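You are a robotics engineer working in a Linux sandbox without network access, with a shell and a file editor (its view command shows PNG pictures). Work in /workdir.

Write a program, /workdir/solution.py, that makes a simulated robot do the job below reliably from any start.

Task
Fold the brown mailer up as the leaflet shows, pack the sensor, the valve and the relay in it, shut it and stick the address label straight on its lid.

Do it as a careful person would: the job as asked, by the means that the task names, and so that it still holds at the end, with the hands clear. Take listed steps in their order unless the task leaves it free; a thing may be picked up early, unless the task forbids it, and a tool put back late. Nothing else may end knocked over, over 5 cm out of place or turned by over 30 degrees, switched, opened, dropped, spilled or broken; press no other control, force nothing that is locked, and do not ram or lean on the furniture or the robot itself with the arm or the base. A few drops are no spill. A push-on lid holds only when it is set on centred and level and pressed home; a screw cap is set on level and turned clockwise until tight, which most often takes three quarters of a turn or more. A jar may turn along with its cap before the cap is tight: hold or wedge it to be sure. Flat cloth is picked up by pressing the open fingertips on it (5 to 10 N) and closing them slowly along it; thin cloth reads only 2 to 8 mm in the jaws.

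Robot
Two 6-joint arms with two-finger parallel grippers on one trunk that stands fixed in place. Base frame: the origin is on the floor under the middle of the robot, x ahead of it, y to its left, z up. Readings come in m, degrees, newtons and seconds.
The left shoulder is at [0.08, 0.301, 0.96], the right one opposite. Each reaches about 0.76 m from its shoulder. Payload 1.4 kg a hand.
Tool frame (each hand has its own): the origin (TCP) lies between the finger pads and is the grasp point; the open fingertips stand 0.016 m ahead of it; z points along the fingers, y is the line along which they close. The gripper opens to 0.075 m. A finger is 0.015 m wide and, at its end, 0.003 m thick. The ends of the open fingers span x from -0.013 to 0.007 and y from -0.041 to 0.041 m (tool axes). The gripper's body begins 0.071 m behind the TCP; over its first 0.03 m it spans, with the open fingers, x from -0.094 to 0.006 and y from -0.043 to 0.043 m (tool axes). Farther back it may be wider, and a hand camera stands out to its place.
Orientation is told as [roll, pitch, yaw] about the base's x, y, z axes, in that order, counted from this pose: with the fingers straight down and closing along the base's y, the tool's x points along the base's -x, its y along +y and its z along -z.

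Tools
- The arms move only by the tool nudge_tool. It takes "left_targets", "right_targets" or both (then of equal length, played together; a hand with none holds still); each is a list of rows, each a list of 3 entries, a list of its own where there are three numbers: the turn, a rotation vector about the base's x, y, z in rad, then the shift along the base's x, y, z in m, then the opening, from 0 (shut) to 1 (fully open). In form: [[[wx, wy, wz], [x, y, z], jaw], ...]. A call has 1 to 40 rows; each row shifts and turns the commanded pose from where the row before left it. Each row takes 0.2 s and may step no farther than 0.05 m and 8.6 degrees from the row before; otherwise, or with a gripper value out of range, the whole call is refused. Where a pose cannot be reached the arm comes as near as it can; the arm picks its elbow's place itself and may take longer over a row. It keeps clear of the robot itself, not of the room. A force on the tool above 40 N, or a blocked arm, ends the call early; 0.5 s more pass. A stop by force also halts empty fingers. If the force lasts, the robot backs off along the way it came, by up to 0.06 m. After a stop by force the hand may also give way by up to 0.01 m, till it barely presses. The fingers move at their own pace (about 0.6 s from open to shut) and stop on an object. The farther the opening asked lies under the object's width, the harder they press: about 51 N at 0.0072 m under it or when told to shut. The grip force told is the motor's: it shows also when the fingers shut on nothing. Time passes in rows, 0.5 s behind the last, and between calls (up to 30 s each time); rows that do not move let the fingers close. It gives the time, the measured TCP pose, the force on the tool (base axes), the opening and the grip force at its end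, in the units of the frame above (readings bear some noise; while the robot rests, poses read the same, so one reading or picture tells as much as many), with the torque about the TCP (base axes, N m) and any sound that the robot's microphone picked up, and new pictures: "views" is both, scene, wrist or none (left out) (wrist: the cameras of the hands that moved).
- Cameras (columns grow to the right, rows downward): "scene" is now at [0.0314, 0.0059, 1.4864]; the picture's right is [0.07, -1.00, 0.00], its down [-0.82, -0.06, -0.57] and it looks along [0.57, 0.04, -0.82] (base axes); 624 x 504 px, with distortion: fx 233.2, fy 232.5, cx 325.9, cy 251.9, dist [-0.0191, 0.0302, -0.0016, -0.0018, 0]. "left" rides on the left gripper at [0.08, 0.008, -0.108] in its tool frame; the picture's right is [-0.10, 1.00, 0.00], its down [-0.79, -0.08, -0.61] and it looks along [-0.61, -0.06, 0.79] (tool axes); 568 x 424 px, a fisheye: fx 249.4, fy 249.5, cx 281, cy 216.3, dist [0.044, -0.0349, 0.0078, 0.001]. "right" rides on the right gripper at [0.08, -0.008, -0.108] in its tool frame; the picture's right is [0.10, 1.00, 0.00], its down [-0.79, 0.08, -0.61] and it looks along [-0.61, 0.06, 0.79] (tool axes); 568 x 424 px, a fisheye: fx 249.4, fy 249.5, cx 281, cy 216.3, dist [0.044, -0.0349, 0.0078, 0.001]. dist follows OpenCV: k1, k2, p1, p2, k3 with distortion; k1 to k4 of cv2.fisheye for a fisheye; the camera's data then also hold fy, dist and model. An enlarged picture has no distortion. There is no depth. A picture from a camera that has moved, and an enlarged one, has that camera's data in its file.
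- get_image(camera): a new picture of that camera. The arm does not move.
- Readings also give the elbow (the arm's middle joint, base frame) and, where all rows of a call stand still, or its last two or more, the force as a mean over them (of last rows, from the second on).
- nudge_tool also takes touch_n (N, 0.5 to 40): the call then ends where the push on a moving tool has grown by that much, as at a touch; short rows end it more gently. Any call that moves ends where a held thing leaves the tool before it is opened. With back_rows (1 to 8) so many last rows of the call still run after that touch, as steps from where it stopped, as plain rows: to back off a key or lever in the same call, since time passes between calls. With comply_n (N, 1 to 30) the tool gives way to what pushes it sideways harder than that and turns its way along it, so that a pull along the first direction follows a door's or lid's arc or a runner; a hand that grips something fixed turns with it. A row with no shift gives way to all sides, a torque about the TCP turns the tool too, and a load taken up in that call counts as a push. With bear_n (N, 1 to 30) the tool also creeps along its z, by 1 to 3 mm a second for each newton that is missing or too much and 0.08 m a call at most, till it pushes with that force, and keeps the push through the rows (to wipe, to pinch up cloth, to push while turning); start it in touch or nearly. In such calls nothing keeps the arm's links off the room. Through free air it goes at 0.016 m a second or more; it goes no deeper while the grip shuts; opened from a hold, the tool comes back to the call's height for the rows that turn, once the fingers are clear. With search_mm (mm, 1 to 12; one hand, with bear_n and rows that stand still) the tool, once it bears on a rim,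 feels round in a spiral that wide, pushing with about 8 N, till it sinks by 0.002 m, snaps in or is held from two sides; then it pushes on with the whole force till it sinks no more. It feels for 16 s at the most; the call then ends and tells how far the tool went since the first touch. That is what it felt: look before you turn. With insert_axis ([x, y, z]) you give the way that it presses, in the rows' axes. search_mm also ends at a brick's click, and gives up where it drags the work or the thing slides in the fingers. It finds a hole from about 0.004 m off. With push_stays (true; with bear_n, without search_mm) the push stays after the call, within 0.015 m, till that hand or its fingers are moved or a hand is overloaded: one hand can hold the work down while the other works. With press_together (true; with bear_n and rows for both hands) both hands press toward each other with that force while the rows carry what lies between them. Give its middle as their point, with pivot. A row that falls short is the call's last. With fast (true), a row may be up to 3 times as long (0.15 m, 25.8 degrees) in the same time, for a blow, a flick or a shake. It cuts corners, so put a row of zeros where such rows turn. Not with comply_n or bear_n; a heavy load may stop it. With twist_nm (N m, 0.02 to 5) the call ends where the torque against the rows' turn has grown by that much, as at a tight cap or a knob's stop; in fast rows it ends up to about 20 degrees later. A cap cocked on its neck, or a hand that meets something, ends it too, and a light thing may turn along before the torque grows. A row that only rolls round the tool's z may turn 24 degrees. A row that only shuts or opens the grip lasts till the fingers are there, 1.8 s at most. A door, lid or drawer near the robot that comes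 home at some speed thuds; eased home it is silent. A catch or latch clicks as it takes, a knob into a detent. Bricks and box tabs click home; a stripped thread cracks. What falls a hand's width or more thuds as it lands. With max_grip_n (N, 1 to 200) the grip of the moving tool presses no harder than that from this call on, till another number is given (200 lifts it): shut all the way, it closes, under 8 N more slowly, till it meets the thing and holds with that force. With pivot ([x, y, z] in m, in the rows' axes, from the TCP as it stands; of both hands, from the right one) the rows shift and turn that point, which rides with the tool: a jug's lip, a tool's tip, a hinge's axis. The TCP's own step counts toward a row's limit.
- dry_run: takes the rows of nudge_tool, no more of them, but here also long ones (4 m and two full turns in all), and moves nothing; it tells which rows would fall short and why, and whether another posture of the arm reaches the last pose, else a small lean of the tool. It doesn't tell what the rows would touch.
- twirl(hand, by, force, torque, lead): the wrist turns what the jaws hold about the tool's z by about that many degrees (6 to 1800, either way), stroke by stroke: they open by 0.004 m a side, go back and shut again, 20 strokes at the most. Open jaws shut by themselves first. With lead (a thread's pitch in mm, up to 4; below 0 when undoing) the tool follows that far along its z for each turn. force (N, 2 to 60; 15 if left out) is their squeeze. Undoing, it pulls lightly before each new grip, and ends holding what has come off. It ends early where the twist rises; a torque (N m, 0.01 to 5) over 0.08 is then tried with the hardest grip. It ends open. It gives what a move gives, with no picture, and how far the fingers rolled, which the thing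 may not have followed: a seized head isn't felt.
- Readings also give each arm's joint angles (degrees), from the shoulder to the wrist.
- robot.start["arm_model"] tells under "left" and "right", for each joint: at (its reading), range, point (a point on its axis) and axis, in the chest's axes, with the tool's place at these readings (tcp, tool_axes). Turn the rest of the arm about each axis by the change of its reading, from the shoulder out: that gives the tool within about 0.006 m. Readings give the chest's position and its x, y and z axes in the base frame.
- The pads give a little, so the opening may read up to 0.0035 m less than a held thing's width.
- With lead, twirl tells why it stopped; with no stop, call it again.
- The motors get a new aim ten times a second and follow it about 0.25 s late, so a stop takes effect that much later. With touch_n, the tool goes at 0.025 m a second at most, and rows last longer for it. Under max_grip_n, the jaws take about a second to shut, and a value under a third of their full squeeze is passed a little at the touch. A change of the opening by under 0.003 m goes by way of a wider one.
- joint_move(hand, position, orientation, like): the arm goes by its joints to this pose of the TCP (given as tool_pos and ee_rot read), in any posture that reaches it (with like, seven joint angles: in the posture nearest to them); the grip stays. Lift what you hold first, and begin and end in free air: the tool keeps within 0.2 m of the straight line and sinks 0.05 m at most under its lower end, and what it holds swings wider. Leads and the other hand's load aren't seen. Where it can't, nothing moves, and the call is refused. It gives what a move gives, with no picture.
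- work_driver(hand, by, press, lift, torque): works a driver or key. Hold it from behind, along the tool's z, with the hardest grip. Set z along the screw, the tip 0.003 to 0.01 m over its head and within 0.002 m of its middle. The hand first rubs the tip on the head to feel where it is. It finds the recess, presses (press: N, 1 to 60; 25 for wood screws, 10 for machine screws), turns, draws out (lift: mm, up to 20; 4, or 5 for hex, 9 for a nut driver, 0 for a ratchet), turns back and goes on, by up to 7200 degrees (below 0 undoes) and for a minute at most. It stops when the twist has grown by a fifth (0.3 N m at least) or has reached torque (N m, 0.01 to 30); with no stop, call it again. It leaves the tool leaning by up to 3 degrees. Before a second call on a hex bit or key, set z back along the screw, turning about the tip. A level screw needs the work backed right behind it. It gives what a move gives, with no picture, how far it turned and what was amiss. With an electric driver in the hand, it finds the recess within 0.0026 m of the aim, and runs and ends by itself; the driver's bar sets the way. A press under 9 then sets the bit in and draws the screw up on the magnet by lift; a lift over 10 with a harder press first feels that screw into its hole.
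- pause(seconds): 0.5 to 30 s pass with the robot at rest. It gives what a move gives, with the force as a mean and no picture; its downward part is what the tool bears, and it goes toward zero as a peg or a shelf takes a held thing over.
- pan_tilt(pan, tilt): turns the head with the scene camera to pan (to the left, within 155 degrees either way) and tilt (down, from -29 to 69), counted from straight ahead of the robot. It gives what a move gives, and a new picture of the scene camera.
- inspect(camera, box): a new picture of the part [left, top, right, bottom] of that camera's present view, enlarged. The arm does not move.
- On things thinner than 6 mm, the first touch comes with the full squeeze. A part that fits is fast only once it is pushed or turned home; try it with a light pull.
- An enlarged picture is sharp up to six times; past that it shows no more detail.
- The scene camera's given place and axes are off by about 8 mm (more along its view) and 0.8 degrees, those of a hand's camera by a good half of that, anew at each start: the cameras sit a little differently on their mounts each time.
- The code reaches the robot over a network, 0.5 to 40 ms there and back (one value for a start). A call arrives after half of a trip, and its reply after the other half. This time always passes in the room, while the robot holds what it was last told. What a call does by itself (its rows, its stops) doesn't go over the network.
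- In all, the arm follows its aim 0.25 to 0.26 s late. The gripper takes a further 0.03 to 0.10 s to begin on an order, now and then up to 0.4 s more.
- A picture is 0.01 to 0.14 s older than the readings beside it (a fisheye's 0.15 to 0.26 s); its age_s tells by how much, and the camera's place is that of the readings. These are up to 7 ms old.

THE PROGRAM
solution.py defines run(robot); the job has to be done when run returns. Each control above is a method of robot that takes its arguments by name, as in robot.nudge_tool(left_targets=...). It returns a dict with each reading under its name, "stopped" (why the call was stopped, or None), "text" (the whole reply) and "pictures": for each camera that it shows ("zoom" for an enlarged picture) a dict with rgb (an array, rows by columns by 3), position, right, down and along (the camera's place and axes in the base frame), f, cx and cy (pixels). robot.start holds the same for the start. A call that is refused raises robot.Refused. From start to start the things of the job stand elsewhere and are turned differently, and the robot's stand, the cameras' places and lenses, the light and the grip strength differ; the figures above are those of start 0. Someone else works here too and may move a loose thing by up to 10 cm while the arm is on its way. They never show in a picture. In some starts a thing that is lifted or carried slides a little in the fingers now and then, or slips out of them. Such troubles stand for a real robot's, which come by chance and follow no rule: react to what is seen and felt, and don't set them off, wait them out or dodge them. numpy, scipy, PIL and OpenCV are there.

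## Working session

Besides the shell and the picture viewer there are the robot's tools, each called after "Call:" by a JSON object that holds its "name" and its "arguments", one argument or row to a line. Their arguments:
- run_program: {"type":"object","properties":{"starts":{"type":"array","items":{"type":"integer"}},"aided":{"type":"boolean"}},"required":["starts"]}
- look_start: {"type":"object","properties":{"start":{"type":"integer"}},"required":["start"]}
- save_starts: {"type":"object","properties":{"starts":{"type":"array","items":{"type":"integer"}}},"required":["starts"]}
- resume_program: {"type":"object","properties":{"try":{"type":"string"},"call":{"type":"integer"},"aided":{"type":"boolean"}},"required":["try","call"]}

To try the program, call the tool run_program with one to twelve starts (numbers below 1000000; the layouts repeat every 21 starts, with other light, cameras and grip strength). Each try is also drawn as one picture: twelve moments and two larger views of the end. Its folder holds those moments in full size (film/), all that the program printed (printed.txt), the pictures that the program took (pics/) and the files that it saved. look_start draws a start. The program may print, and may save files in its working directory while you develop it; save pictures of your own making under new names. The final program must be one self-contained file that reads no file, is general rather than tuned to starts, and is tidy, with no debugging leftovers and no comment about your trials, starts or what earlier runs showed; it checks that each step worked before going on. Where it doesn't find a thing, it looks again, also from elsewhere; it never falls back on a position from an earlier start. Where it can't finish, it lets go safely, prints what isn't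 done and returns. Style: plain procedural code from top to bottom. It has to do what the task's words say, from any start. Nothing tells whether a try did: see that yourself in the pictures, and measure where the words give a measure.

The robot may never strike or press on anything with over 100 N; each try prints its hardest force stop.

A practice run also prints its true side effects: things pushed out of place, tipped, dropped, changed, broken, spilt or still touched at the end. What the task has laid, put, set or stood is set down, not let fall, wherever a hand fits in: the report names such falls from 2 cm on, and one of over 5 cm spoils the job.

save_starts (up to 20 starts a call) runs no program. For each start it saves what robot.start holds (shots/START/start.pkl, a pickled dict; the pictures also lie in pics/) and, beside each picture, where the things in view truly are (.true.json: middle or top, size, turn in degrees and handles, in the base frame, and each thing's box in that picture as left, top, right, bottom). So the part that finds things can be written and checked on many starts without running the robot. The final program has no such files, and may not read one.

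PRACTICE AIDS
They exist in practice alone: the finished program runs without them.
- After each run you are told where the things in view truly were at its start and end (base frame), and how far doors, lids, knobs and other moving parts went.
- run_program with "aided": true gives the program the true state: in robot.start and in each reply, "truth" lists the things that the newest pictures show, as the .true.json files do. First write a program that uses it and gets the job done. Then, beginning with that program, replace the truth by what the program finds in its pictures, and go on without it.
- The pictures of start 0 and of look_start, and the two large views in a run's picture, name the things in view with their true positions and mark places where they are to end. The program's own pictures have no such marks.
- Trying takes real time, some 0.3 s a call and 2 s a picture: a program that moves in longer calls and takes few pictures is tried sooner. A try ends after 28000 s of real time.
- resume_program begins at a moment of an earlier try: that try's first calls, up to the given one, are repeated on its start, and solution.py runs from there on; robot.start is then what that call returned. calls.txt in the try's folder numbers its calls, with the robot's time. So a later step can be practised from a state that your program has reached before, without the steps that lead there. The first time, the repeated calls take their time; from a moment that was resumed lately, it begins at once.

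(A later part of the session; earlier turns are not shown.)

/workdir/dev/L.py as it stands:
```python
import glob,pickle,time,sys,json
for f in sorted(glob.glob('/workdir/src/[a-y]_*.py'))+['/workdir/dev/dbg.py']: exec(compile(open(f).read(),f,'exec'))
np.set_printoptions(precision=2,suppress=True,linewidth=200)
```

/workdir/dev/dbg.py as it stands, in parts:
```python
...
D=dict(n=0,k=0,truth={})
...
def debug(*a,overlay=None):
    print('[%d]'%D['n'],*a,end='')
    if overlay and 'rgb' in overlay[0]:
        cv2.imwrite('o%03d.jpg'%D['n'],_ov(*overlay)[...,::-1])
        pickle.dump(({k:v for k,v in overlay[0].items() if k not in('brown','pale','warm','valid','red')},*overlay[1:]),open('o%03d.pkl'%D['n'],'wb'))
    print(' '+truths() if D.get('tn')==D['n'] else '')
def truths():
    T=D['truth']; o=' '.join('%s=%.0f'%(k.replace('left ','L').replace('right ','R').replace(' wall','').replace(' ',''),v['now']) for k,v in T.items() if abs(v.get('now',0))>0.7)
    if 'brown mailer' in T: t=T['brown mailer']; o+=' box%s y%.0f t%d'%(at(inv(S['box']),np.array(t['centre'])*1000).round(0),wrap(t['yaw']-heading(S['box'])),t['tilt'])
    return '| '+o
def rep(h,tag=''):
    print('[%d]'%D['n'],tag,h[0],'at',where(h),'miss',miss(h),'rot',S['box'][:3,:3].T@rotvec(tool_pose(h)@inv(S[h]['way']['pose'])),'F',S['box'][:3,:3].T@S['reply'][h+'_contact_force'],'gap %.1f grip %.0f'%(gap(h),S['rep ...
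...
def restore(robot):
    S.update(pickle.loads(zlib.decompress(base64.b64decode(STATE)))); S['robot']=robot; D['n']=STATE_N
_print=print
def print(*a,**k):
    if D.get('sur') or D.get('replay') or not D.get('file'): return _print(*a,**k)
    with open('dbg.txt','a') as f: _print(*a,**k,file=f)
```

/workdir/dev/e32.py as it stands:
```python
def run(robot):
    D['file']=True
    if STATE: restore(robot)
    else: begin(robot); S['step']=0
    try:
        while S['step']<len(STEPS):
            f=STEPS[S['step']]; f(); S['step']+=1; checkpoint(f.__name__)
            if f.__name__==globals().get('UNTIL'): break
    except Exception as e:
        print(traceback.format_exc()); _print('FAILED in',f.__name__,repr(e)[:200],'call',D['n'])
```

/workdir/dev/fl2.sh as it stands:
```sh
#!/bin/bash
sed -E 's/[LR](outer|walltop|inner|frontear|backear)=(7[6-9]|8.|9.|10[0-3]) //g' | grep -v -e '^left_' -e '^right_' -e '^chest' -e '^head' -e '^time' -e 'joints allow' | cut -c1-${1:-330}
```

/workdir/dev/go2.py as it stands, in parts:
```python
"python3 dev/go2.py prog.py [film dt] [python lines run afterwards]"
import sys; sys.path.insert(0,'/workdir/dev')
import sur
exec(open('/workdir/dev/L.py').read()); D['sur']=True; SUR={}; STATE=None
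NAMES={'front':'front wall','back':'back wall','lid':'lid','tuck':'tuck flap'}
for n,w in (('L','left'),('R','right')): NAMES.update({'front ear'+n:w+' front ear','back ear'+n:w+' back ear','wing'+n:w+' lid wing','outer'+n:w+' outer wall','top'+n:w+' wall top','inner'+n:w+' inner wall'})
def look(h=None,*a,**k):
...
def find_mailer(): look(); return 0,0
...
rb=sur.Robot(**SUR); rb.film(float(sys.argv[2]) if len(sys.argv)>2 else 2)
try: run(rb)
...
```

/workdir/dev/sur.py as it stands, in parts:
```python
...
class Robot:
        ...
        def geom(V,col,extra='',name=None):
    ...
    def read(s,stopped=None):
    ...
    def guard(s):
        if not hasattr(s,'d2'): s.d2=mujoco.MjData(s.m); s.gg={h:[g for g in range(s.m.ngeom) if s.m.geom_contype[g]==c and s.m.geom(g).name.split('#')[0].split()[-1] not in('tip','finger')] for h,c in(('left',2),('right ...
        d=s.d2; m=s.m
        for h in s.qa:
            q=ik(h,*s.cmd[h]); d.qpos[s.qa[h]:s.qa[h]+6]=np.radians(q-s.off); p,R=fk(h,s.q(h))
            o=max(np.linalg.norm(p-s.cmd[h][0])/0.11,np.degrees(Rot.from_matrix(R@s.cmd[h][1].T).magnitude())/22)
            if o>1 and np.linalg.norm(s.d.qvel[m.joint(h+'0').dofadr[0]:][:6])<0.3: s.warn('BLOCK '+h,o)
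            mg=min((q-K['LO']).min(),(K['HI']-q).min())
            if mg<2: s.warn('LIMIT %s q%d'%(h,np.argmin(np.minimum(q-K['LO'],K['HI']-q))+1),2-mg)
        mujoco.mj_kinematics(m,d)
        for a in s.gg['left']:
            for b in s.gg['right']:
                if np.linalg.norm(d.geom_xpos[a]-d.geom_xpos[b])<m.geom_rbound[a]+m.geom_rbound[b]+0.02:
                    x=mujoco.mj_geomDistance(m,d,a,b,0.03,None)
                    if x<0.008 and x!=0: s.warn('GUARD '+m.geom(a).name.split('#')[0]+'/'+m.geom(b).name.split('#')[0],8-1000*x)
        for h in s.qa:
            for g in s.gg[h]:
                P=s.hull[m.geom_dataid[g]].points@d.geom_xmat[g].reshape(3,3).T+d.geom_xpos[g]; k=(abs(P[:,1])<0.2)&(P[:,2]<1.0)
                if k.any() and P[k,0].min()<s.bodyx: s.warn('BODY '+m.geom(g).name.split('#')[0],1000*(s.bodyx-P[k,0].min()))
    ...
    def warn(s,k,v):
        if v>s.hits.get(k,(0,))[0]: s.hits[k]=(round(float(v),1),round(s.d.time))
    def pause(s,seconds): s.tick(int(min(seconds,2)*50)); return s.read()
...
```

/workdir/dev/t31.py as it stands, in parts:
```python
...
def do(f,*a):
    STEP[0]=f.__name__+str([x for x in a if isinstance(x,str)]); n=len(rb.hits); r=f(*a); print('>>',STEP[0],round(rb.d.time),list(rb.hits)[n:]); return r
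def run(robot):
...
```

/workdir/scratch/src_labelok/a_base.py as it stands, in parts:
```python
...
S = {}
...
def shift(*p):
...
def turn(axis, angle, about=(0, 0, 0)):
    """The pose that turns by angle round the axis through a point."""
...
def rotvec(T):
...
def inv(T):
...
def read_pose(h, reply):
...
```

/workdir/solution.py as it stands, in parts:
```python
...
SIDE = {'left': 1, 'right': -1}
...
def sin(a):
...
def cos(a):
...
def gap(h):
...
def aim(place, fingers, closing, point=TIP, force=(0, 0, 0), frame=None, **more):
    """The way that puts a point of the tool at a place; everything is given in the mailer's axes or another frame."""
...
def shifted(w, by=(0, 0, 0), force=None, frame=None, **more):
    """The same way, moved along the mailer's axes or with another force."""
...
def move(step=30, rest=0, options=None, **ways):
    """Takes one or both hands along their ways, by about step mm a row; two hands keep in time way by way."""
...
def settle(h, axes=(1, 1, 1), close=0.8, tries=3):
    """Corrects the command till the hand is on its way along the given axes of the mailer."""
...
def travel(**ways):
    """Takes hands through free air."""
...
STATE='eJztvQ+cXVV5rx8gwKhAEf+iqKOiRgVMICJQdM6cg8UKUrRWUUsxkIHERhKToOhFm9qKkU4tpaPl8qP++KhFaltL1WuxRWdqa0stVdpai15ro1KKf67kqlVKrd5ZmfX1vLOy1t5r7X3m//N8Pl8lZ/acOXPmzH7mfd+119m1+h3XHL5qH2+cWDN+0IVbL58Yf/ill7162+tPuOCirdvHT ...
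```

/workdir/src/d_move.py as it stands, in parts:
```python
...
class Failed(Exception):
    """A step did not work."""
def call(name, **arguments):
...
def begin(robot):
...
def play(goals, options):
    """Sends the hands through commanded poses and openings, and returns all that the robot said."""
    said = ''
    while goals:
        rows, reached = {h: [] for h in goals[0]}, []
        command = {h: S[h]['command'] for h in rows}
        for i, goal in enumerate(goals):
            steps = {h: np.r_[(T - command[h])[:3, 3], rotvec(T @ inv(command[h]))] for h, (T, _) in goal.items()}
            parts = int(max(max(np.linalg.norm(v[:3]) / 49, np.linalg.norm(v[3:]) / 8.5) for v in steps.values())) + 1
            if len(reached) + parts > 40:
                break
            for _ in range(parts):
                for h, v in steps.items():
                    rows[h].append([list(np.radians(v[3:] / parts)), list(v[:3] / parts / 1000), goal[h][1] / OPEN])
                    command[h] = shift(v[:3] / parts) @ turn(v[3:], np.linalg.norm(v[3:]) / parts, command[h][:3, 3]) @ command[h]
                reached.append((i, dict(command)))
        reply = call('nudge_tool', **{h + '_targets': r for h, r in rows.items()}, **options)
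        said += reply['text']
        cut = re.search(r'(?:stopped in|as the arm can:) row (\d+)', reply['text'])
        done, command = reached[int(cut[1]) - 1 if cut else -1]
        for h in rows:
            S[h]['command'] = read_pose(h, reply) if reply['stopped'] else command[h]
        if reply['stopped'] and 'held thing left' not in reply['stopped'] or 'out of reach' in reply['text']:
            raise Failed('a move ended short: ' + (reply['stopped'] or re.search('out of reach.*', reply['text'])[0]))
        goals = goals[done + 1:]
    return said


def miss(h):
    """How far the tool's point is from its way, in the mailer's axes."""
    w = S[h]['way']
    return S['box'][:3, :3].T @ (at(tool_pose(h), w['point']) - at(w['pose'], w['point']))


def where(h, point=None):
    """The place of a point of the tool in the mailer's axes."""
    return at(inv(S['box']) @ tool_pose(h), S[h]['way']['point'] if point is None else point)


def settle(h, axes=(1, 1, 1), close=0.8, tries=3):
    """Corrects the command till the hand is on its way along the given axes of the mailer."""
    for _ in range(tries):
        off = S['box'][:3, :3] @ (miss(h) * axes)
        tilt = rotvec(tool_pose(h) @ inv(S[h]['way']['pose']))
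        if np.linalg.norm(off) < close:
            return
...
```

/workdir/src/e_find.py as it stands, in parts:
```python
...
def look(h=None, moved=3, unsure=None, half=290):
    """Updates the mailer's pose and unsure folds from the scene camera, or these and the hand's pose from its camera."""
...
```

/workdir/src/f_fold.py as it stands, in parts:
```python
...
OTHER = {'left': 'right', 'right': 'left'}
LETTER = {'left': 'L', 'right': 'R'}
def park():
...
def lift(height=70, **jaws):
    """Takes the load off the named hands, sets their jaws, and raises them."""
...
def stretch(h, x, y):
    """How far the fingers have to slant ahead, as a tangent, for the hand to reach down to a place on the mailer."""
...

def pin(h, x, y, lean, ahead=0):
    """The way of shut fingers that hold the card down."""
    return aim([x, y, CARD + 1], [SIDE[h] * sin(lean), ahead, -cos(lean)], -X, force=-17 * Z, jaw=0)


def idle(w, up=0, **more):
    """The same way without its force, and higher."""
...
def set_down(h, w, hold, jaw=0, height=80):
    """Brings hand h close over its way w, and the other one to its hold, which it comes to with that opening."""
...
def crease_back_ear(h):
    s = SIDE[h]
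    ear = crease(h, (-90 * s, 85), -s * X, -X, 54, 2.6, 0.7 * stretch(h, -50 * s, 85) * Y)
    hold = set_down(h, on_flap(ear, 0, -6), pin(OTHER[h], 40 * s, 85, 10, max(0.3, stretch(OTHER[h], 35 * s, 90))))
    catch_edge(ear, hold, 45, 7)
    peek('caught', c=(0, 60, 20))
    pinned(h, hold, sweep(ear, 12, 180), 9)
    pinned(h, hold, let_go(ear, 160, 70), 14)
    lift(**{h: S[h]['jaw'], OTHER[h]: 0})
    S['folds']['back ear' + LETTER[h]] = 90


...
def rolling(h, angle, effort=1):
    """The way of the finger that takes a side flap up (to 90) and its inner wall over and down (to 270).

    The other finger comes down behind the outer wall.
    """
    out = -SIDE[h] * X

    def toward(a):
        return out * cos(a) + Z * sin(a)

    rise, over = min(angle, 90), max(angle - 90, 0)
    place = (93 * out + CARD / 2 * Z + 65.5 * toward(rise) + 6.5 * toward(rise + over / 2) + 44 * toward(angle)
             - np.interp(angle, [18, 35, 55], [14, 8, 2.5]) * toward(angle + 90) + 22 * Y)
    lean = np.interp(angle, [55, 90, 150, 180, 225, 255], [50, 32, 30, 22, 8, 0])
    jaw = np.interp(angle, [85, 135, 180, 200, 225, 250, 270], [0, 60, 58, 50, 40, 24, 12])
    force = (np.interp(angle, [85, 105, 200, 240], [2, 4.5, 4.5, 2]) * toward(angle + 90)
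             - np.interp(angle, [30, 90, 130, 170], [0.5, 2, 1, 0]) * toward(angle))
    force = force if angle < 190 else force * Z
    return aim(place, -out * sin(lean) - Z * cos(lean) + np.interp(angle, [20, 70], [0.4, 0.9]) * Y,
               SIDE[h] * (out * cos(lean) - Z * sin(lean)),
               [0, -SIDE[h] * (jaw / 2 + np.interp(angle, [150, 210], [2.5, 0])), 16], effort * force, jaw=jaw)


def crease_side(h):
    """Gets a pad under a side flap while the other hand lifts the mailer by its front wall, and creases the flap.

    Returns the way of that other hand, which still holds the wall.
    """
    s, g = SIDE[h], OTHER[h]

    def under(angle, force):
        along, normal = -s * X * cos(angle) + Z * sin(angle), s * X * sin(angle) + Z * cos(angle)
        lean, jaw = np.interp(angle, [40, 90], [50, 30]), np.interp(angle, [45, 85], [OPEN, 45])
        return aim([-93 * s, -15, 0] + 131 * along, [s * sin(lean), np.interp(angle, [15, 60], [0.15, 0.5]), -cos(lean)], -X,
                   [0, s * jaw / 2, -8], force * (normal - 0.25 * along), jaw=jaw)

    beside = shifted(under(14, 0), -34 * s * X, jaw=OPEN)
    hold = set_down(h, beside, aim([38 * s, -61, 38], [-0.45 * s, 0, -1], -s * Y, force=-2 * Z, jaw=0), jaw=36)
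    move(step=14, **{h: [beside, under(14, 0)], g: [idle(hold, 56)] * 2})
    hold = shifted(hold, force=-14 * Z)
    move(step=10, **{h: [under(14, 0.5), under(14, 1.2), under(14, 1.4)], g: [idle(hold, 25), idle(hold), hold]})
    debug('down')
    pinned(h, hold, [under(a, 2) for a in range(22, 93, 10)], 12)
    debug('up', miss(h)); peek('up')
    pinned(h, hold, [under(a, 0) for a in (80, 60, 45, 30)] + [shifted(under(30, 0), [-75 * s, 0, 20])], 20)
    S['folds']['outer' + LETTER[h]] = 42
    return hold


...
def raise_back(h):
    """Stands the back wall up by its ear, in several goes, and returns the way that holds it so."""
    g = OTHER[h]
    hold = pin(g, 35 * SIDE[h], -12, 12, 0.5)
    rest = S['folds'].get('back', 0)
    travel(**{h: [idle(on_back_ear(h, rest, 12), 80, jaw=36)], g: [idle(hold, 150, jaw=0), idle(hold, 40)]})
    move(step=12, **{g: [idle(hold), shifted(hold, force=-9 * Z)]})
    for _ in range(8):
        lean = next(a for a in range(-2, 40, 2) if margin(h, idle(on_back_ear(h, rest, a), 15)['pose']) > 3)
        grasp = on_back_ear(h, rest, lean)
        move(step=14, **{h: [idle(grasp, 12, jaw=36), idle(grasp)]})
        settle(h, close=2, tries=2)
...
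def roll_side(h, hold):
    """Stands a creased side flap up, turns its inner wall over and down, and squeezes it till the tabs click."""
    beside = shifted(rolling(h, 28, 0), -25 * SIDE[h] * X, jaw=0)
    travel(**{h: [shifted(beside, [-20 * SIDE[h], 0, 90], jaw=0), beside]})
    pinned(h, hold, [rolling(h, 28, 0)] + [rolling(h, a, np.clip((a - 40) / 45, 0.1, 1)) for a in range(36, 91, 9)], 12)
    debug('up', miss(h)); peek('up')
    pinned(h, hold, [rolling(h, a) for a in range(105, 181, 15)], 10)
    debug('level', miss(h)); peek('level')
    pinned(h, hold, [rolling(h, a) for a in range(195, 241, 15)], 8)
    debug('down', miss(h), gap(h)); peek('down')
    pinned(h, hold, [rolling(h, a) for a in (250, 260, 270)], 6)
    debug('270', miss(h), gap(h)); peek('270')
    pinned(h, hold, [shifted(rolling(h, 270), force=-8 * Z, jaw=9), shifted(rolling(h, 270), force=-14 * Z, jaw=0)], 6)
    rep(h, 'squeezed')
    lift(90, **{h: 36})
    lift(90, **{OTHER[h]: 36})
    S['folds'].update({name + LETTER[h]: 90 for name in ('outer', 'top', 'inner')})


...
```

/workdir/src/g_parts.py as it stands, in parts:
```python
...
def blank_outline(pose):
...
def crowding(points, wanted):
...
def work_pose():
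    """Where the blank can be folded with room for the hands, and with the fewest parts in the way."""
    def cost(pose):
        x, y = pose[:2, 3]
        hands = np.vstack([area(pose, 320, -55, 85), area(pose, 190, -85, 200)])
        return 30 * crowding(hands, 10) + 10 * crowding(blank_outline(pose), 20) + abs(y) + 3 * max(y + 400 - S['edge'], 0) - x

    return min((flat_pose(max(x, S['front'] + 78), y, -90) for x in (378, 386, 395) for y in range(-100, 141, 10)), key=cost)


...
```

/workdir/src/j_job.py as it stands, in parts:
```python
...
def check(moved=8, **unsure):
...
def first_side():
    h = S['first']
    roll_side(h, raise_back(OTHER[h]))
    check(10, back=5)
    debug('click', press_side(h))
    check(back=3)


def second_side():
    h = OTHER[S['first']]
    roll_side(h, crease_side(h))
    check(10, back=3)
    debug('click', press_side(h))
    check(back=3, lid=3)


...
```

View /workdir/scratch/m.png

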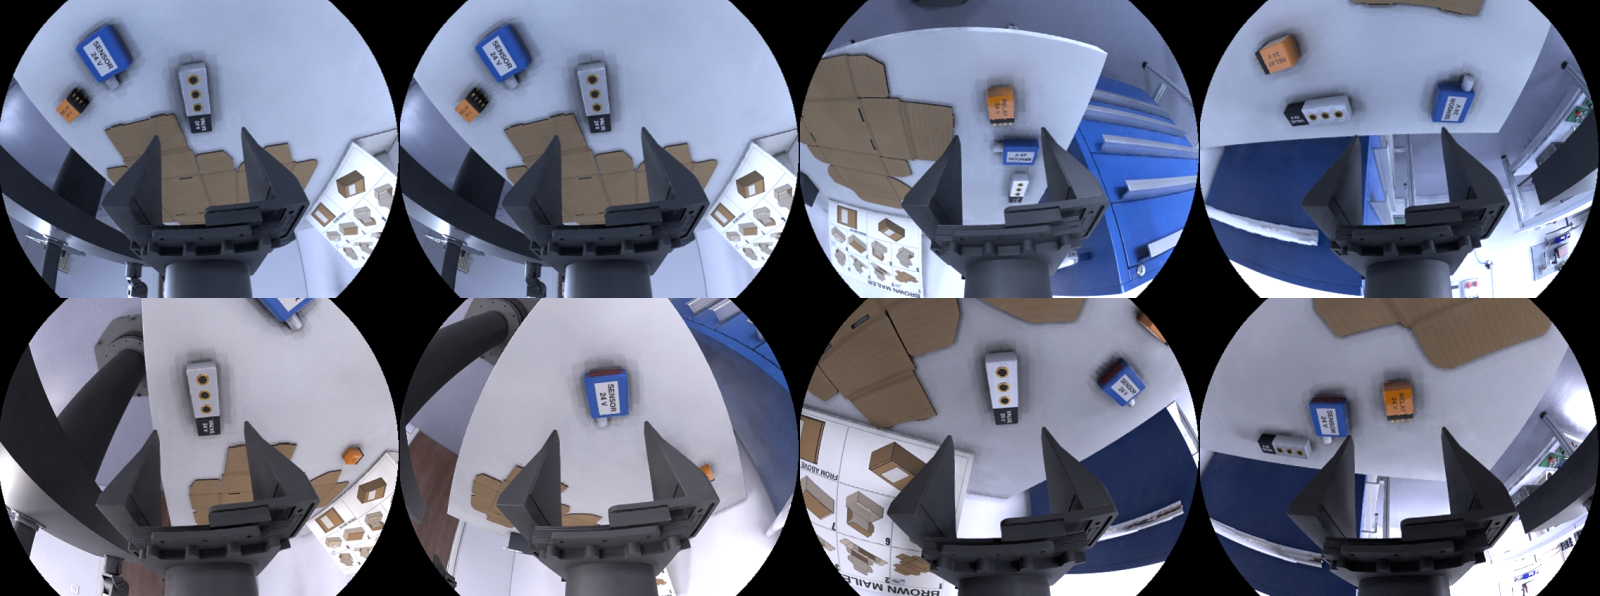

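```bash
cd /workdir; cp -r src scratch/src_058; python3 - <<'E'
import re
s=open('dev/sur.py').read()
s=s.replace("m.geom_rbound[a]+m.geom_rbound[b]+0.02:","m.geom_rbound[a]+m.geom_rbound[b]+0.05:").replace("x=mujoco.mj_geomDistance(m,d,a,b,0.03,None)","x=mujoco.mj_geomDistance(m,d,a,b,0.06,None)")
s=s.replace("if x<0.008 and x!=0: s.warn('GUARD '+m.geom(a).name.split('#')[0]+'/'+m.geom(b).name.split('#')[0],8-1000*x)","if x<0.04 and x!=0: s.warn('GUARD '+m.geom(a).name.split('#')[0][5:]+'/'+m.geom(b).name.split('#')[0][6:],40-1000*x)")
open('dev/sur.py','w').write(s)
s=open('dev/t31.py').read()
s=s.replace("n=len(rb.hits); r=f(*a); print('>>',STEP[0],round(rb.d.time),list(rb.hits)[n:]); return r","rb.hits.clear(); r=f(*a); print('>>',STEP[0],round(rb.d.time),{k:v for k,v in rb.hits.items() if k.split()[0].isupper()}); return r")
open('dev/t31.py','w').write(s)

s=open('src/d_move.py').read()
old=s[s.index("        reply = call('nudge_tool'"):s.index("def miss(h)")]
new='''        reply = call('nudge_tool', **{h + '_targets': r for h, r in rows.items()}, **options)
        said += reply['text']
        cut = re.search(r'(?:stopped in|as the arm can:) row (\\d+)', reply['text'])
        row = int(cut[1]) - 1 if cut else len(reached) - 1
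        for h in rows:
            before, goal = reached[row - 1][1][h] if row else S[h]['command'], reached[row][1][h]
            short = re.search(h + r' hand out of reach.*?short by ([\\d.]+) m and ([\\d.]+) deg', reply['text'])
            S[h]['command'] = read_pose(h, reply) if reply['stopped'] else stopped_short(before, goal, short) if short else goal
            if short and apart(S[h]['command'], goals[reached[row][0]][h][0]) > 70:
                raise Failed('the %s hand cannot get to its place' % h)
        if reply['stopped'] and 'held thing left' not in reply['stopped']:
            raise Failed('a move ended short: ' + reply['stopped'])
        goals = goals[reached[row][0] + 1:]
    return said


def apart(a, b):
    """How far two poses are apart, with 3 mm for each degree."""
    return np.linalg.norm((b - a)[:3, 3]) + 3 * np.linalg.norm(rotvec(b @ inv(a)))


def stopped_short(a, b, short):
    """Where the command stands after a row from a to b has fallen short."""
    t = np.clip(1 - (1000 * float(short[1]) + 3 * float(short[2])) / (apart(a, b) + 1e-9), 0, 1)
    spin = rotvec(b @ inv(a))
    return shift(t * (b - a)[:3, 3]) @ turn(spin, t * np.linalg.norm(spin), a[:3, 3]) @ a


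'''
s=s.replace(old,new); open('src/d_move.py','w').write(s)
E
cat > scratch/four.sh <<'E'
#!/bin/bash
# four.sh prog poses...
p=$1; shift; i=0
for o in "$@"; do (O="$o" python3 dev/go2.py $p 50 pass > scratch/out_$i.txt 2>&1) & i=$((i+1)); [ $((i%2)) = 0 ] && wait; done; wait
i=0; for o in "$@"; do echo "== $o"; grep '^>>.*{.\+}\|Error\|Failed' scratch/out_$i.txt | sed "s/'//g" | cut -c1-220; i=$((i+1)); done
E
chmod +x scratch/four.sh; scratch/four.sh dev/t31.py "(395,0,'left')" "(378,70,'right')" "(433,0,'left')" "(378,-40,'left')"
```

```text
== (395,0,'left')
>> crease_back_ear[left] 30 {GUARD palm/j5: (26.1, 15), GUARD wrist/j5: (6.2, 15)}
>> crease_back_ear[right] 109 {GUARD j5/palm: (25.9, 95), GUARD j5/wrist: (5.2, 95)}
>> crease_front_ear[left] 129 {GUARD palm/palm: (8.1, 111)}
>> raise_back[right] 220 {GUARD j5/j5: (11.9, 213), GUARD palm/j5: (15.1, 215)}
>> roll_side[right] 300 {GUARD j5/j5: (33.7, 299), GUARD j5/palm: (4.0, 298), GUARD palm/palm: (18.2, 299), GUARD palm2/palm: (5.9, 299), GUARD palm/wrist: (2.1, 299), GUARD palm/j5: (0.2, 299), GUARD palm2/j5: (0.5, 299
== (378,70,'right')
>> crease_back_ear[left] 30 {GUARD palm/j5: (30.2, 16)}
>> crease_front[] 78 {BODY left j4: (10.4, 56), BLOCK right: (1.0, 69)}
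>> crease_back_ear[right] 112 {GUARD j5/palm: (18.3, 98)}
>> crease_front_ear[left] 132 {BODY left cam: (6.4, 114)}
>> crease_front_ear[right] 153 {BODY right cam: (14.5, 141), GUARD palm/palm: (2.0, 147)}
>> raise_back[left] 224 {GUARD j5/j5: (21.3, 218), GUARD j5/palm: (4.9, 219)}
>> roll_side[right] 247 {GUARD j5/j5: (7.3, 237)}
>> crease_side[left] 283 {GUARD palm/j5: (0.9, 279)}
>> roll_side[left] 303 {GUARD j5/j5: (24.8, 303), BODY left cam: (3.1, 296), GUARD palm/j5: (9.6, 301), GUARD palm/palm: (18.1, 302), GUARD palm/palm2: (5.3, 302), GUARD wrist/palm: (1.0, 303)}
== (433,0,'left')
>> crease_back_ear[left] 32 {GUARD palm/j5: (24.6, 18), GUARD palm/j45: (0.7, 18)}
>> crease_back_ear[right] 114 {GUARD j5/palm: (23.4, 100), GUARD j45/palm: (1.0, 100)}
>> crease_front_ear[left] 134 {GUARD palm/palm: (2.8, 116)}
>> raise_back[right] 232 {GUARD j5/j5: (0.4, 206), GUARD palm/j5: (9.9, 227)}
>> roll_side[right] 309 {GUARD j5/j5: (25.6, 309), GUARD j5/palm: (2.3, 308), GUARD palm/palm: (17.8, 308), GUARD palm2/palm: (5.5, 308), GUARD palm/wrist: (1.7, 309)}
== (378,-40,'left')
>> crease_back_ear[left] 32 {GUARD palm/j5: (22.7, 18), GUARD wrist/j5: (1.7, 18)}
>> crease_front[] 80 {BODY left j4: (2.3, 58)}
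>> crease_back_ear[right] 112 {GUARD j5/palm: (27.2, 97), GUARD j5/wrist: (0.6, 97)}
>> crease_front_ear[left] 132 {GUARD palm/palm: (8.6, 113), BODY left cam: (7.5, 114)}
>> crease_front_ear[right] 153 {BODY right cam: (13.0, 141)}
>> raise_back[right] 222 {GUARD j5/j5: (18.6, 216), GUARD palm/j5: (11.6, 217)}
>> roll_side[left] 244 {GUARD j5/j5: (5.3, 244)}
>> crease_side[right] 279 {GUARD j5/palm: (0.2, 276)}
>> roll_side[right] 300 {GUARD j5/j5: (32.1, 300), GUARD j5/palm: (8.4, 298), GUARD palm/palm: (18.4, 299), GUARD palm2/palm: (5.8, 299), GUARD palm/wrist: (2.0, 299)}
```

```bash
cd /workdir; cat > dev/mk.sh <<'E'
#!/bin/bash
# mk.sh prog.py [run:checkpoint ...]
cd /workdir; cat src/[a-y]_*.py dev/dbg.py $1 > solution.py; shift
python3 - "$@" >> solution.py <<'P'
import sys,pickle,zlib,base64
out={}
for a in sys.argv[1:]:
    run,ck=a.split(':'); t=open(f'runs/{run}/ck_{ck}.txt').read(); n=int(open(f'runs/{run}/ck_{ck}.n').read())
    out[pickle.loads(zlib.decompress(base64.b64decode(t)))['reply']['time']]=(t,n); print(run,'call',n,file=sys.stderr)
print('STATE=',out or None)
P
python3 -m py_compile solution.py
E
python3 - <<'E'
s=open('/workdir/dev/dbg.py').read()
s=s.replace("    S.update(pickle.loads(zlib.decompress(base64.b64decode(STATE)))); S['robot']=robot; D['n']=STATE_N","    t,n=STATE[min(STATE,key=lambda t:abs(t-robot.start['time']))]; S.update(pickle.loads(zlib.decompress(base64.b64decode(t)))); S['robot']=robot; D['n']=n")
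open('/workdir/dev/dbg.py','w').write(s)
s=open('/workdir/src/f_fold.py').read()
s=s.replace("pin(OTHER[h], 40 * s, 85, 10, max(0.3, stretch(OTHER[h], 35 * s, 90)))","pin(OTHER[h], 38 * s, 85, 17, max(0.45, stretch(OTHER[h], 35 * s, 90)))")
s=s.replace("hold = set_down(h, beside, aim([38 * s, -61, 38], [-0.45 * s, 0, -1]","hold = set_down(h, beside, aim([42 * s, -61, 38], [-0.7 * s, 0, -1]")
s=s.replace("pin(g, 35 * SIDE[h], -12, 12, 0.5)","pin(g, 35 * SIDE[h], -12, 18, 0.5)")
s=s.replace("lean = np.interp(angle, [55, 90, 150, 180, 225, 255], [50, 32, 30, 22, 8, 0])","lean = np.interp(angle, [55, 90, 150, 180, 225, 245], [50, 32, 30, 22, 6, -6])")
old=s[s.index("    debug('270'"):]
new='''    clicked = seat_tabs(h)
    lift(90, **{h: 36})
    lift(90, **{OTHER[h]: 36})
    S['folds'].update({name + LETTER[h]: 90 for name in ('outer', 'top', 'inner')})
    return clicked


def seat_tabs(h):
    """Squeezes a rolled wall, then slides down it till the palm presses its tabs home; tells whether they clicked."""
    def astride(z, inward, force=0, jaw=0):
        return aim([-89.5 * SIDE[h], 22, z], [-SIDE[h] * sin(inward), 1.05, -cos(inward)],
                   [-cos(inward), 0, SIDE[h] * sin(inward)], force=-force * Z, jaw=jaw)

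    for inward in (6, 12, 12):
        said = move(step=6, rest=4, options=dict(max_grip_n=200), **{h: [astride(26, inward)]})
        rep(h, 'squeezed'); debug('')
        if gap(h) < 11:
            said += move(step=6, rest=2, options=dict(max_grip_n=8), **{h: [astride(26, 0)]})
            said += move(step=6, rest=2, **{h: [astride(14, 0, 8), astride(14, 0, 22)]})
            rep(h, 'pressed'); debug('')
        move(step=10, options=dict(max_grip_n=200), **{h: [astride(26, 0, jaw=gap(h)), astride(22, 12, jaw=28)]})
        if 'click' in said:
            return True
    return False


def press_side(h):
    """Presses a rolled wall down from above; tells whether its tabs clicked."""
    top = aim([-87.5 * SIDE[h], -5, 69], 0.35 * Y - Z, SIDE[h] * Y, jaw=0)
    above = shifted(top, [-30 * SIDE[h], -30, 70], jaw=0)
    travel(**{h: [above, shifted(top, 12 * Z)]})
    settle(h, close=1)
    said = move(step=6, rest=2, **{h: [shifted(top, force=-3 * Z), shifted(top, force=-20 * Z)]})
    move(step=15, **{h: [idle(top), idle(top, 15), above]})
    return 'click' in said
'''
s=s.replace(old,new); open('/workdir/src/f_fold.py','w').write(s)
s=open('/workdir/src/g_parts.py').read()
s=s.replace("10 * crowding(blank_outline(pose), 20)","10 * crowding(blank_outline(pose), 10)").replace("for x in (378, 386, 395)","for x in (383, 389, 395)")
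open('/workdir/src/g_parts.py','w').write(s)
s=open('/workdir/src/j_job.py').read()
s=s.replace("""    roll_side(h, raise_back(OTHER[h]))
    check(10, back=5)
    debug('click', press_side(h))
    check(back=3)""","""    clicked = roll_side(h, raise_back(OTHER[h]))
    check(10, back=5)
    if not clicked:
        debug('click', press_side(h))
        check(back=3)""")
s=s.replace("""    roll_side(h, crease_side(h))
    check(10, back=3)
    debug('click', press_side(h))
    check(back=3, lid=3)""","""    clicked = roll_side(h, crease_side(h))
    check(10, back=3, lid=3)
    if not clicked:
        debug('click', press_side(h))
        check(back=3, lid=3)""")
open('/workdir/src/j_job.py','w').write(s)
E
sed -n 85,136p dev/sur.py | cut -c1-250
```

```text
    def tick(s,n,goal=None):
        m,d=s.m,s.d; goal=goal or {h:ik(h,*s.cmd[h]) for h in s.qa}
        for _ in range(n):
            for j,h in enumerate(s.qa):
                s.qt[h]=s.qt[h]+(goal[h]-s.qt[h])*0.15; s.jt[h]+=np.clip(s.jaw[h]-s.jt[h],-0.033,0.033)
                d.ctrl[8*j:8*j+8]=np.r_[np.radians(s.qt[h]-s.off+s.offs[h]),[s.jt[h]*0.0375-(0.0036 if s.jt[h]<0.005 else 0)]*2]
            mujoco.mj_step(m,d,10)
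            a=np.degrees(d.qpos[s.ha]); r=np.degrees(m.qpos_spring[s.ha]); el=0.44*s.amax+7; r2=np.clip(r,np.minimum(a-np.maximum(el,0.44*a+7),1e9),a+el)
            m.qpos_spring[s.ha]=np.radians(r2); s.amax=np.maximum(s.amax,abs(a)); m.jnt_stiffness[s.hj]=s.k0*np.minimum(1,(12.5+s.hard*(s.amax-12.5))/(0.44*s.amax+7))
            for n_ in('left','right'):
                i=[s.hn.index(n_+x) for x in(' outer wall',' wall top',' inner wall')]
                if n_ not in s.latched and a[i[1]]+a[i[2]]>176 and abs(a[i[0]]-90)<6: s.latched.add(n_); s.sound=True
                if n_ in s.latched:
                    m.qpos_spring[s.ha[i]]=np.pi/2
                    for x in i: m.jnt_stiffness[m.joint(s.hn[x]).id]=3.
            f=np.zeros(6)
            if int(d.time*50+.5)%3==0:
              for i in range(d.ncon):
                g=sorted(m.geom(x).name.split('#')[0] for x in d.contact.geom[i])
                if any(x.split()[-1] in('upper','forearm','j4','j5','j45','wrist','palm','palm2','cam','post','finger') for x in g):
                    mujoco.mj_contactForce(m,d,i,f); key=' / '.join(g)
                    if f[0]>0.3: s.warn(key,f[0])
            if s.fdt and d.time>=s.fnext: s.snap(); s.fnext=d.time+s.fdt
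    sound=False; hard=0.0
    def film(s,dt): s.fdt=dt; s.fnext=s.d.time; s.frames=[]
    def snap(s,tag=''): s.frames.append((s.d.geom_xpos.copy(),s.d.geom_xmat.copy(),'%.1f %s'%(s.d.time,tag)))
    def q(s,h): return np.degrees(s.d.qpos[s.qa[h]:s.qa[h]+6])+s.off-s.offs[h]
    def force(s,h):
        P,ax,p,R=chain(h,s.q(h)); J=np.cross(ax,p-P); v=s.m.joint(h+'0').dofadr[0]; return np.r_[-np.linalg.lstsq(J,KP*np.radians(s.qt[h]-s.q(h))-KD*s.d.qvel[v:v+6],rcond=None)[0],0,0,0]
    def read(s,stopped=None):
        r=dict(time=round(s.d.time,1),stopped=stopped,text='sound: click' if s.sound else '',pictures={}); s.sound=False
        for h in s.qa:
            p,R=fk(h,s.q(h)); r[h+'_tool_pos']=p; r[h+'_ee_rot']=Rot.from_matrix(R@R0).as_euler('xyz',degrees=True); w=s.force(h)
            r[h+'_contact_force']=w[:3]; r[h+'_gripper_force']=abs(s.d.actuator_force[8*(h=='right')+6]); r[h+'_wrist_torque']=w[3:]; r[h+'_finger_gap']=2*s.d.qpos[s.qa[h]+6]
        b=s.d.body('floor'); M=b.xmat.reshape(3,3)
        r['truth']=[dict(name='brown mailer',centre=list(b.xpos.round(4).astype(float)),yaw=round(float(np.degrees(np.arctan2(M[1,0],M[0,0]))),1),tilt=round(float(np.degrees(np.arccos(min(1,M[2,2]))))))]+[dict(name='brown mailer '+n,now=round(float(n
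        return r
    def nudge_tool(s,left_targets=None,right_targets=None,**kw):
        T={h:t for h,t in(('left',left_targets),('right',right_targets)) if t}; s.calls+=1
        if 'max_grip_n' in kw:
            for h in T:
                for f in (6,7): s.m.actuator_forcerange[8*(h=='right')+f]=np.array([-1,1])*min(51,kw['max_grip_n'])
        for i in range(len(next(iter(T.values())))):
            for _ in range(5):
                for h in T:
                    w,t,s.jaw[h]=T[h][i]; s.cmd[h]=(s.cmd[h][0]+np.array(t)/5,K['rv'](np.array(w)/5)@s.cmd[h][1])
                s.tick(2)
            s.guard()
            if max(np.linalg.norm(s.force(h)[:3]) for h in T)>40:
                for h in T: s.cmd[h]=fk(h,s.q(h))
                s.tick(25); return s.read('force')
        s.tick(28); return s.read()
```

```bash
cd /workdir; scratch/four.sh dev/t31.py "(395,0,'left')" "(383,70,'right')" "(433,0,'left')" "(383,-40,'left')"; grep -A1 'squeezed\|pressed' scratch/out_0.txt | dev/fl2.sh 150 | head -12
```

```text
== (395,0,'left')
>> crease_back_ear[left] 30 {BLOCK right: (1.1, 8), GUARD palm/j5: (3.2, 15)}
>> crease_back_ear[right] 109 {BLOCK left: (1.1, 106), GUARD j5/palm: (3.2, 95)}
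>> crease_front_ear[left] 129 {GUARD palm/palm: (2.1, 111)}
>> raise_back[right] 219 {GUARD palm/j5: (7.7, 214)}
>> roll_side[left] 266 {GUARD j5/j5: (43.4, 265), BLOCK left: (1.4, 238), BODY left cam: (13.8, 257)}
>> roll_side[right] 347 {GUARD j5/j5: (28.7, 346), BLOCK right: (1.4, 319), BODY right cam: (18.6, 319), GUARD palm/palm: (15.4, 346), GUARD palm/wrist: (7.6, 346), GUARD palm/j5: (19.1, 346), GUARD palm2/j5: (16.6, 346)
== (383,70,'right')
>> crease_back_ear[left] 30 {BLOCK right: (1.2, 8), GUARD palm/j5: (5.1, 15)}
>> crease_front[] 78 {BODY left j4: (5.6, 56), BLOCK right: (1.0, 68)}
>> crease_front_ear[left] 132 {BODY left cam: (1.7, 115)}
>> crease_front_ear[right] 154 {BODY right cam: (8.8, 141), GUARD palm/palm: (2.3, 147)}
>> raise_back[left] 226 {GUARD j5/j5: (1.8, 220)}
>> roll_side[right] 255 {GUARD j5/j5: (37.4, 254), BLOCK right: (1.4, 246), BODY right cam: (15.6, 246), GUARD j45/j5: (8.7, 254)}
>> roll_side[left] 337 {BLOCK left: (1.4, 309), BODY left cam: (21.8, 310), GUARD j5/j5: (28.9, 336), GUARD palm/palm: (15.1, 336), GUARD wrist/palm: (8.4, 336), GUARD j5/palm: (13.6, 336), GUARD j5/palm2: (11.2, 336)}
== (433,0,'left')
>> crease_back_ear[left] 32 {BLOCK right: (1.2, 8), GUARD palm/j5: (6.2, 18)}
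>> crease_back_ear[right] 114 {BLOCK left: (1.2, 90), GUARD j5/palm: (5.5, 100)}
>> raise_back[right] 233 {GUARD palm/j5: (3.4, 228)}
>> roll_side[left] 279 {BLOCK left: (1.5, 252), GUARD j5/j5: (33.8, 278)}
>> roll_side[right] 361 {BLOCK right: (1.6, 333), GUARD j5/j5: (19.8, 360), GUARD palm/palm: (15.4, 360), GUARD palm/wrist: (7.9, 360), GUARD palm/j5: (13.8, 360), GUARD palm2/j5: (11.6, 360)}
== (383,-40,'left')
>> crease_back_ear[left] 32 {BLOCK right: (1.0, 29), GUARD palm/j5: (1.4, 18)}
>> crease_back_ear[right] 111 {BLOCK left: (1.1, 108), GUARD j5/palm: (6.2, 97)}
>> crease_front_ear[left] 131 {GUARD palm/palm: (2.0, 113), BODY left cam: (2.7, 114)}
>> crease_front_ear[right] 153 {BODY right cam: (7.8, 140)}
>> raise_back[right] 223 {GUARD palm/j5: (3.4, 218)}
>> roll_side[left] 270 {GUARD j5/j5: (45.2, 269), BLOCK left: (1.4, 242), BODY left cam: (18.9, 261), GUARD j5/j45: (4.9, 269), GUARD j45/j5: (0.3, 269)}
>> roll_side[right] 351 {BODY right cam: (34.3, 323), BLOCK right: (1.4, 323), BODY right post: (11.9, 342), GUARD j5/j5: (31.8, 350), GUARD palm/palm: (15.2, 350), GUARD palm/wrist: (7.7, 350), GUARD palm/j5: (14.8, 350
[110] squeezed l at [-87.68  28.58  35.88] miss [1.82 6.58 9.88] rot [ 0.98 -3.23  1.6 ] F [-1.92  4.08  0.57] gap 7.7 grip 51
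[110]  | front=90 back=87 Router=1 box[2. 1. 3.] y0 t1
[112] pressed l at [-88.56  29.64  20.9 ] miss [0.94 7.64 6.9 ] rot [ 1.82 -0.82  0.74] F [-0.46 -0.97 28.45] gap 8.4 grip 8
[112]  | front=90 back=88 box[ 2. -0.  1.] y1 t0
[114] squeezed l at [-84.68  28.78  34.08] miss [4.82 6.78 8.08] rot [ 1.52 -5.09  3.46] F [-3.46  0.34  0.66] gap 8.4 grip 51
[114]  | front=90 back=88 Router=4 box[5. 1. 7.] y1 t3
[116] pressed l at [-86.27  24.11  19.32] miss [3.23 2.11 5.32] rot [ 0.44 -1.63  0.57] F [-0.93 -3.21 31.29] gap 8.9 grip 8
[116]  | front=90 back=88 box[ 5. -2.  1.] y3 t0
[118] squeezed l at [-83.43  28.87  33.73] miss [6.07 6.87 7.73] rot [ 1.56 -5.4   3.46] F [-3.12  0.58  0.16] gap 8.2 grip 51
[118]  | front=90 back=89 Router=4 box[7. 1. 7.] y2 t4
[120] pressed l at [-85.55  24.8   19.45] miss [3.95 2.8  5.45] rot [ 0.56 -1.97  0.73] F [-0.82 -2.82 30.74] gap 9.1 grip 8
[120]  | front=90 back=89 box[ 6. -3.  1.] y3 t0
```

```bash
cd /workdir; cat > dev/t34.py <<'E'
import os
x0,y0,px,lean,ahead,f=eval(os.environ['O'])
SUR=dict(pose=(x0/1000,y0/1000,-90),mu_f=1.0,mu_c=0.45)
_pin=pin
def pin(h,x,y,l,a=0): return shifted(_pin(h,np.sign(x)*px,y,lean,max(ahead,stretch(h,x,90))),force=-f*Z)
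def run(robot):
    begin(robot); look(); park()
    for h in SIDE:
        rb.hits.clear(); crease_back_ear(h); print('>>',{k:v[0] for k,v in rb.hits.items()},truths())
E
sed -i 's/if o>1 and np.linalg.norm/if o>0.9 and np.linalg.norm/; s/s.hits\[k\]=(round(float(v),1)/s.hits[k]=(round(float(v),2 if k[:2]=="BL" else 1)/' dev/sur.py
scratch/four.sh dev/t34.py "(395,0,40,10,0.3,17)" "(395,0,38,17,0.45,14)" "(395,0,38,22,0.3,14)" "(395,0,38,12,0.55,14)" "(395,0,44,17,0.3,15)" "(395,0,38,25,0.1,15)"
```

```text
== (395,0,40,10,0.3,17)
>> {BLOCK right: 0.92, GUARD palm/j5: 26.1, GUARD wrist/j5: 6.2} | Lbackear=94 box[0. 0. 2.] y-0 t0
>> {BLOCK left: 0.92, GUARD j5/palm: 26.7, GUARD j5/wrist: 6.3} | Lbackear=94 Rbackear=94 box[0. 0. 2.] y-0 t0
== (395,0,38,17,0.45,14)
>> {BLOCK right: 0.93, GUARD palm/j5: 4.8} | Lbackear=94 box[-0.  0.  2.] y-0 t0
>> {BLOCK left: 0.94, GUARD j5/palm: 3.0} | Lbackear=94 Rbackear=94 box[0. 0. 2.] y-0 t0
== (395,0,38,22,0.3,14)
>> {left back ear / left finger: 14.7, BLOCK left: 0.96} | Lbackear=94 Rbackear=94 box[-5.  1.  2.] y0 t0
== (395,0,38,12,0.55,14)
>> {BLOCK right: 0.96, GUARD palm/j5: 19.3} | Lbackear=94 box[0. 0. 2.] y-0 t0
>> {BLOCK left: 0.96, GUARD j5/palm: 18.6} | Lbackear=94 Rbackear=94 box[0. 0. 2.] y-0 t0
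== (395,0,44,17,0.3,15)
>> {left back ear / left finger: 13.8, BLOCK left: 0.96} | Lbackear=94 Rbackear=94 box[-0.  0.  2.] y-0 t0
== (395,0,38,25,0.1,15)
>> {left back ear / left finger: 16.2, BLOCK left: 0.91} | Lbackear=94 Rbackear=94 box[-13.  -0.   2.] y0 t0
```

```bash
cd /workdir; python3 - <<'E'
s=open('/workdir/src/f_fold.py').read()
s=s.replace("def pin(h, x, y, lean, ahead=0):","def pin(h, x, y, lean, ahead=0, force=16):").replace("force=-17 * Z, jaw=0)","force=-force * Z, jaw=0)")
s=s.replace("max(0.45, stretch(OTHER[h], 35 * s, 90)))","max(0.45, stretch(OTHER[h], 35 * s, 90)), 14)")
old=s[s.index("    def astride(z, inward"):s.index("def press_side")]
new='''    def astride(z, inward, force=0, jaw=0):
        w = aim([-89.5 * SIDE[h], 25, z], [-SIDE[h] * sin(inward), 1, -cos(inward)],
                [-cos(inward), 0, SIDE[h] * sin(inward)], force=-force * Z, jaw=jaw)
        return {**w, 'point': np.array([7, 0, -55.0])}

    said = ''
    for inward in (4, 10, 10):
        if said:
            move(step=10, **{h: [astride(22, inward, jaw=28)] * 2})
        said += move(step=6, rest=4, **{h: [astride(26, inward)]})
        rep(h, 'squeezed'); debug('')
        if gap(h) < 11:
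            said += move(step=6, rest=1, options=dict(max_grip_n=8), **{h: [astride(26, -2)]})
            said += move(step=6, rest=2, **{h: [astride(14, -2, 8), astride(14, -2, 20)]})
            rep(h, 'pressed'); debug('')
        move(step=10, options=dict(max_grip_n=200), **{h: [astride(20, -2, jaw=gap(h) + 4)]})
        if 'click' in said:
            return True
    return False


'''
s=s.replace(old,new); open('/workdir/src/f_fold.py','w').write(s)
s=open('/workdir/dev/sur.py').read()
s=s.replace("text='sound: click' if s.sound else ''","text='sound: click' if s.sound or s.late else 'ok'").replace("    sound=False; hard=0.0","    sound=False; hard=0.0; late=False").replace("        if 'max_grip_n' in kw:\n","        s.late=kw.get('max_grip_n')==8\n        if 'max_grip_n' in kw:\n")
open('/workdir/dev/sur.py','w').write(s)
E
scratch/four.sh dev/t31.py "(395,0,'left')" "(383,70,'right')" | grep 'roll\|==\|press'; grep -A1 'squeezed\|pressed' scratch/out_0.txt | dev/fl2.sh 150 | head -4
cat > dev/e35.py <<'E'
exec(open('/workdir/dev/e32.py').read()) if 0 else None
E
(cat dev/e32.py; echo "UNTIL='second_side'") > dev/e35.py; dev/mk.sh dev/e35.py 058_start8:first_flap 058_start1:first_flap 058_start9:first_flap
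```

```text
== (395,0,'left')
>> roll_side[left] 246 {GUARD j5/j5: (3.0, 232), BLOCK left: (1.06, 238)}
>> roll_side[right] 306 {GUARD j5/j5: (8.6, 292), BLOCK right: (1.06, 298)}
== (383,70,'right')
>> roll_side[right] 254 {GUARD j5/j5: (26.6, 240), BLOCK right: (1.09, 245)}
>> roll_side[left] 315 {BLOCK left: (1.0, 306), BODY left cam: (2.1, 306)}
[110] squeezed l at [-85.89 -25.36  78.68] miss [0.46 4.8  7.54] rot [ 0.44 -2.52  0.66] F [-0.09  3.09 -0.4 ] gap 7.6 grip 51
[110]  | front=89 back=87 box[2. 1. 2.] y-0 t0
--
[112] pressed l at [-89.69 -24.01  63.02] miss [1.39 6.15 3.79] rot [ 2.28 -0.1   0.01] F [ 0.11 -2.26 22.97] gap 9.0 grip 8058_start8 call 171
058_start1 call 142
058_start9 call 177
```

Call:
{"name": "resume_program", "arguments": {
  "try": "058_start8",
  "call": 171,
  "aided": true
}}

```text
start 8: the program ran to its end; ended at 466 s after 76 calls; force stops 0; side effects: none; picture: runs/060_start8/film.png
truly, at the start (base frame, m): brown mailer middle [0.453, -0.067, 0.741], turned -68.0 degrees; sensor middle [0.482, 0.248, 0.748], turned 136.0 degrees; brown mailer inside top [0.457, -0.065, 0.743], turned -68.0 degrees; valve middle [0.578, 0.277, 0.749], turned -152.0 degrees; relay middle [0.592, 0.194, 0.75], turned 34.0 degrees; address label middle [0.413, -0.461, 0.815], turned -59.0 degrees; brown mailer front wall middle [0.369, -0.101, 0.741], turned to 0.0 degrees (shut 90.0, open 0.0); brown mailer left front ear middle [0.326, 0.007, 0.741], turned to -0.0 degrees (shut 90.0, open 0.0); brown mailer right front ear middle [0.414, -0.208, 0.741], turned to -0.0 degrees (shut 90.0, open 0.0); brown mailer left outer wall middle [0.406, 0.05, 0.741], turned to -0.0 degrees (shut 90.0, open 0.0); brown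 mailer right outer wall middle [0.501, -0.183, 0.741], turned to -0.0 degrees (shut 90.0, open 0.0); brown mailer left wall top middle [0.392, 0.083, 0.741], turned to 0.0 degrees (shut 90.0, open 0.0); brown mailer right wall top middle [0.514, -0.217, 0.741], turned to 0.0 degrees (shut 90.0, open 0.0); brown mailer left inner wall middle [0.379, 0.116, 0.741], turned to 0.0 degrees (shut 90.0, open 0.0); brown mailer back wall middle [0.538, -0.032, 0.741], turned to -0.0 degrees (shut 90.0, open 0.0); brown mailer right inner wall middle [0.528, -0.249, 0.741], turned to 0.0 degrees (shut 90.0, open 0.0)
truly, at the end (base frame, m): brown mailer middle [0.399, -0.004, 0.741], turned -92.0 degrees; sensor middle [0.41, 0.348, 0.748], turned -178.0 degrees; brown mailer inside top [0.403, -0.004, 0.743], turned -92.0 degrees; valve middle [0.578, 0.277, 0.749], turned -152.0 degrees; relay middle [0.523, 0.347, 0.75], turned 1.0 degrees; address label middle [0.413, -0.461, 0.815], turned -59.0 degrees; label feeder middle [0.445, -0.442, 0.777], turned -59.0 degrees; brown mailer right lid wing middle [0.466, -0.112, 0.864], turned to 0.3 degrees (shut 90.0, open 0.0); brown mailer right wall top middle [0.396, -0.094, 0.807], turned to 88.9 degrees (shut 90.0, open 0.0); brown mailer right front ear middle [0.363, -0.093, 0.772], turned to 89.5 degrees (shut 90.0, open 0.0); brown mailer right outer wall middle [0.395, -0.097, 0.774], turned to 89.6 degrees (shut 90.0, open 0.0); brown mailer right inner wall middle [0.396, -0.09, 0.775], turned to 90.5 degrees (shut 90.0, open 0.0); brown mailer left wall top middle [0.402, 0.086, 0.807], turned to 88.4 degrees (shut 90.0, open 0.0); brown mailer left lid wing middle [0.474, 0.1, 0.864], turned to 0.2 degrees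 (shut 90.0, open 0.0); brown mailer left front ear middle [0.369, 0.087, 0.772], turned to 89.5 degrees (shut 90.0, open 0.0); brown mailer right back ear middle [0.431, -0.095, 0.775], turned to 89.5 degrees (shut 90.0, open 0.0)
truly, parts that move: brown mailer front wall turns from 90 (shut) to 0 (open) degrees: 0 at the start, 0 to 90.7 on the way, 90.7 at the end; brown mailer left front ear turns from 90 (shut) to 0 (open) degrees: -0 at the start, -0 to 91.7 on the way, 89.5 at the end; brown mailer right front ear turns from 90 (shut) to 0 (open) degrees: -0 at the start, -0 to 92.1 on the way, 89.5 at the end; brown mailer left outer wall turns from 90 (shut) to 0 (open) degrees: -0 at the start, -0 to 90.4 on the way, 89.6 at the end; brown mailer right outer wall turns from 90 (shut) to 0 (open) degrees: -0 at the start, -0 to 90.4 on the way, 89.6 at the end; brown mailer left wall top turns from 90 (shut) to 0 (open) degrees: 0 at the start, 0 to 98.2 on the way, 88.4 at the end; brown mailer right wall top turns from 90 (shut) to 0 (open) degrees: 0 at the start, 0 to 90.9 on the way, 88.9 at the end; brown mailer left inner wall turns from 90 (shut) to 0 (open) degrees: 0 at the start, 0 to 109.4 on the way, 91 at the end
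```

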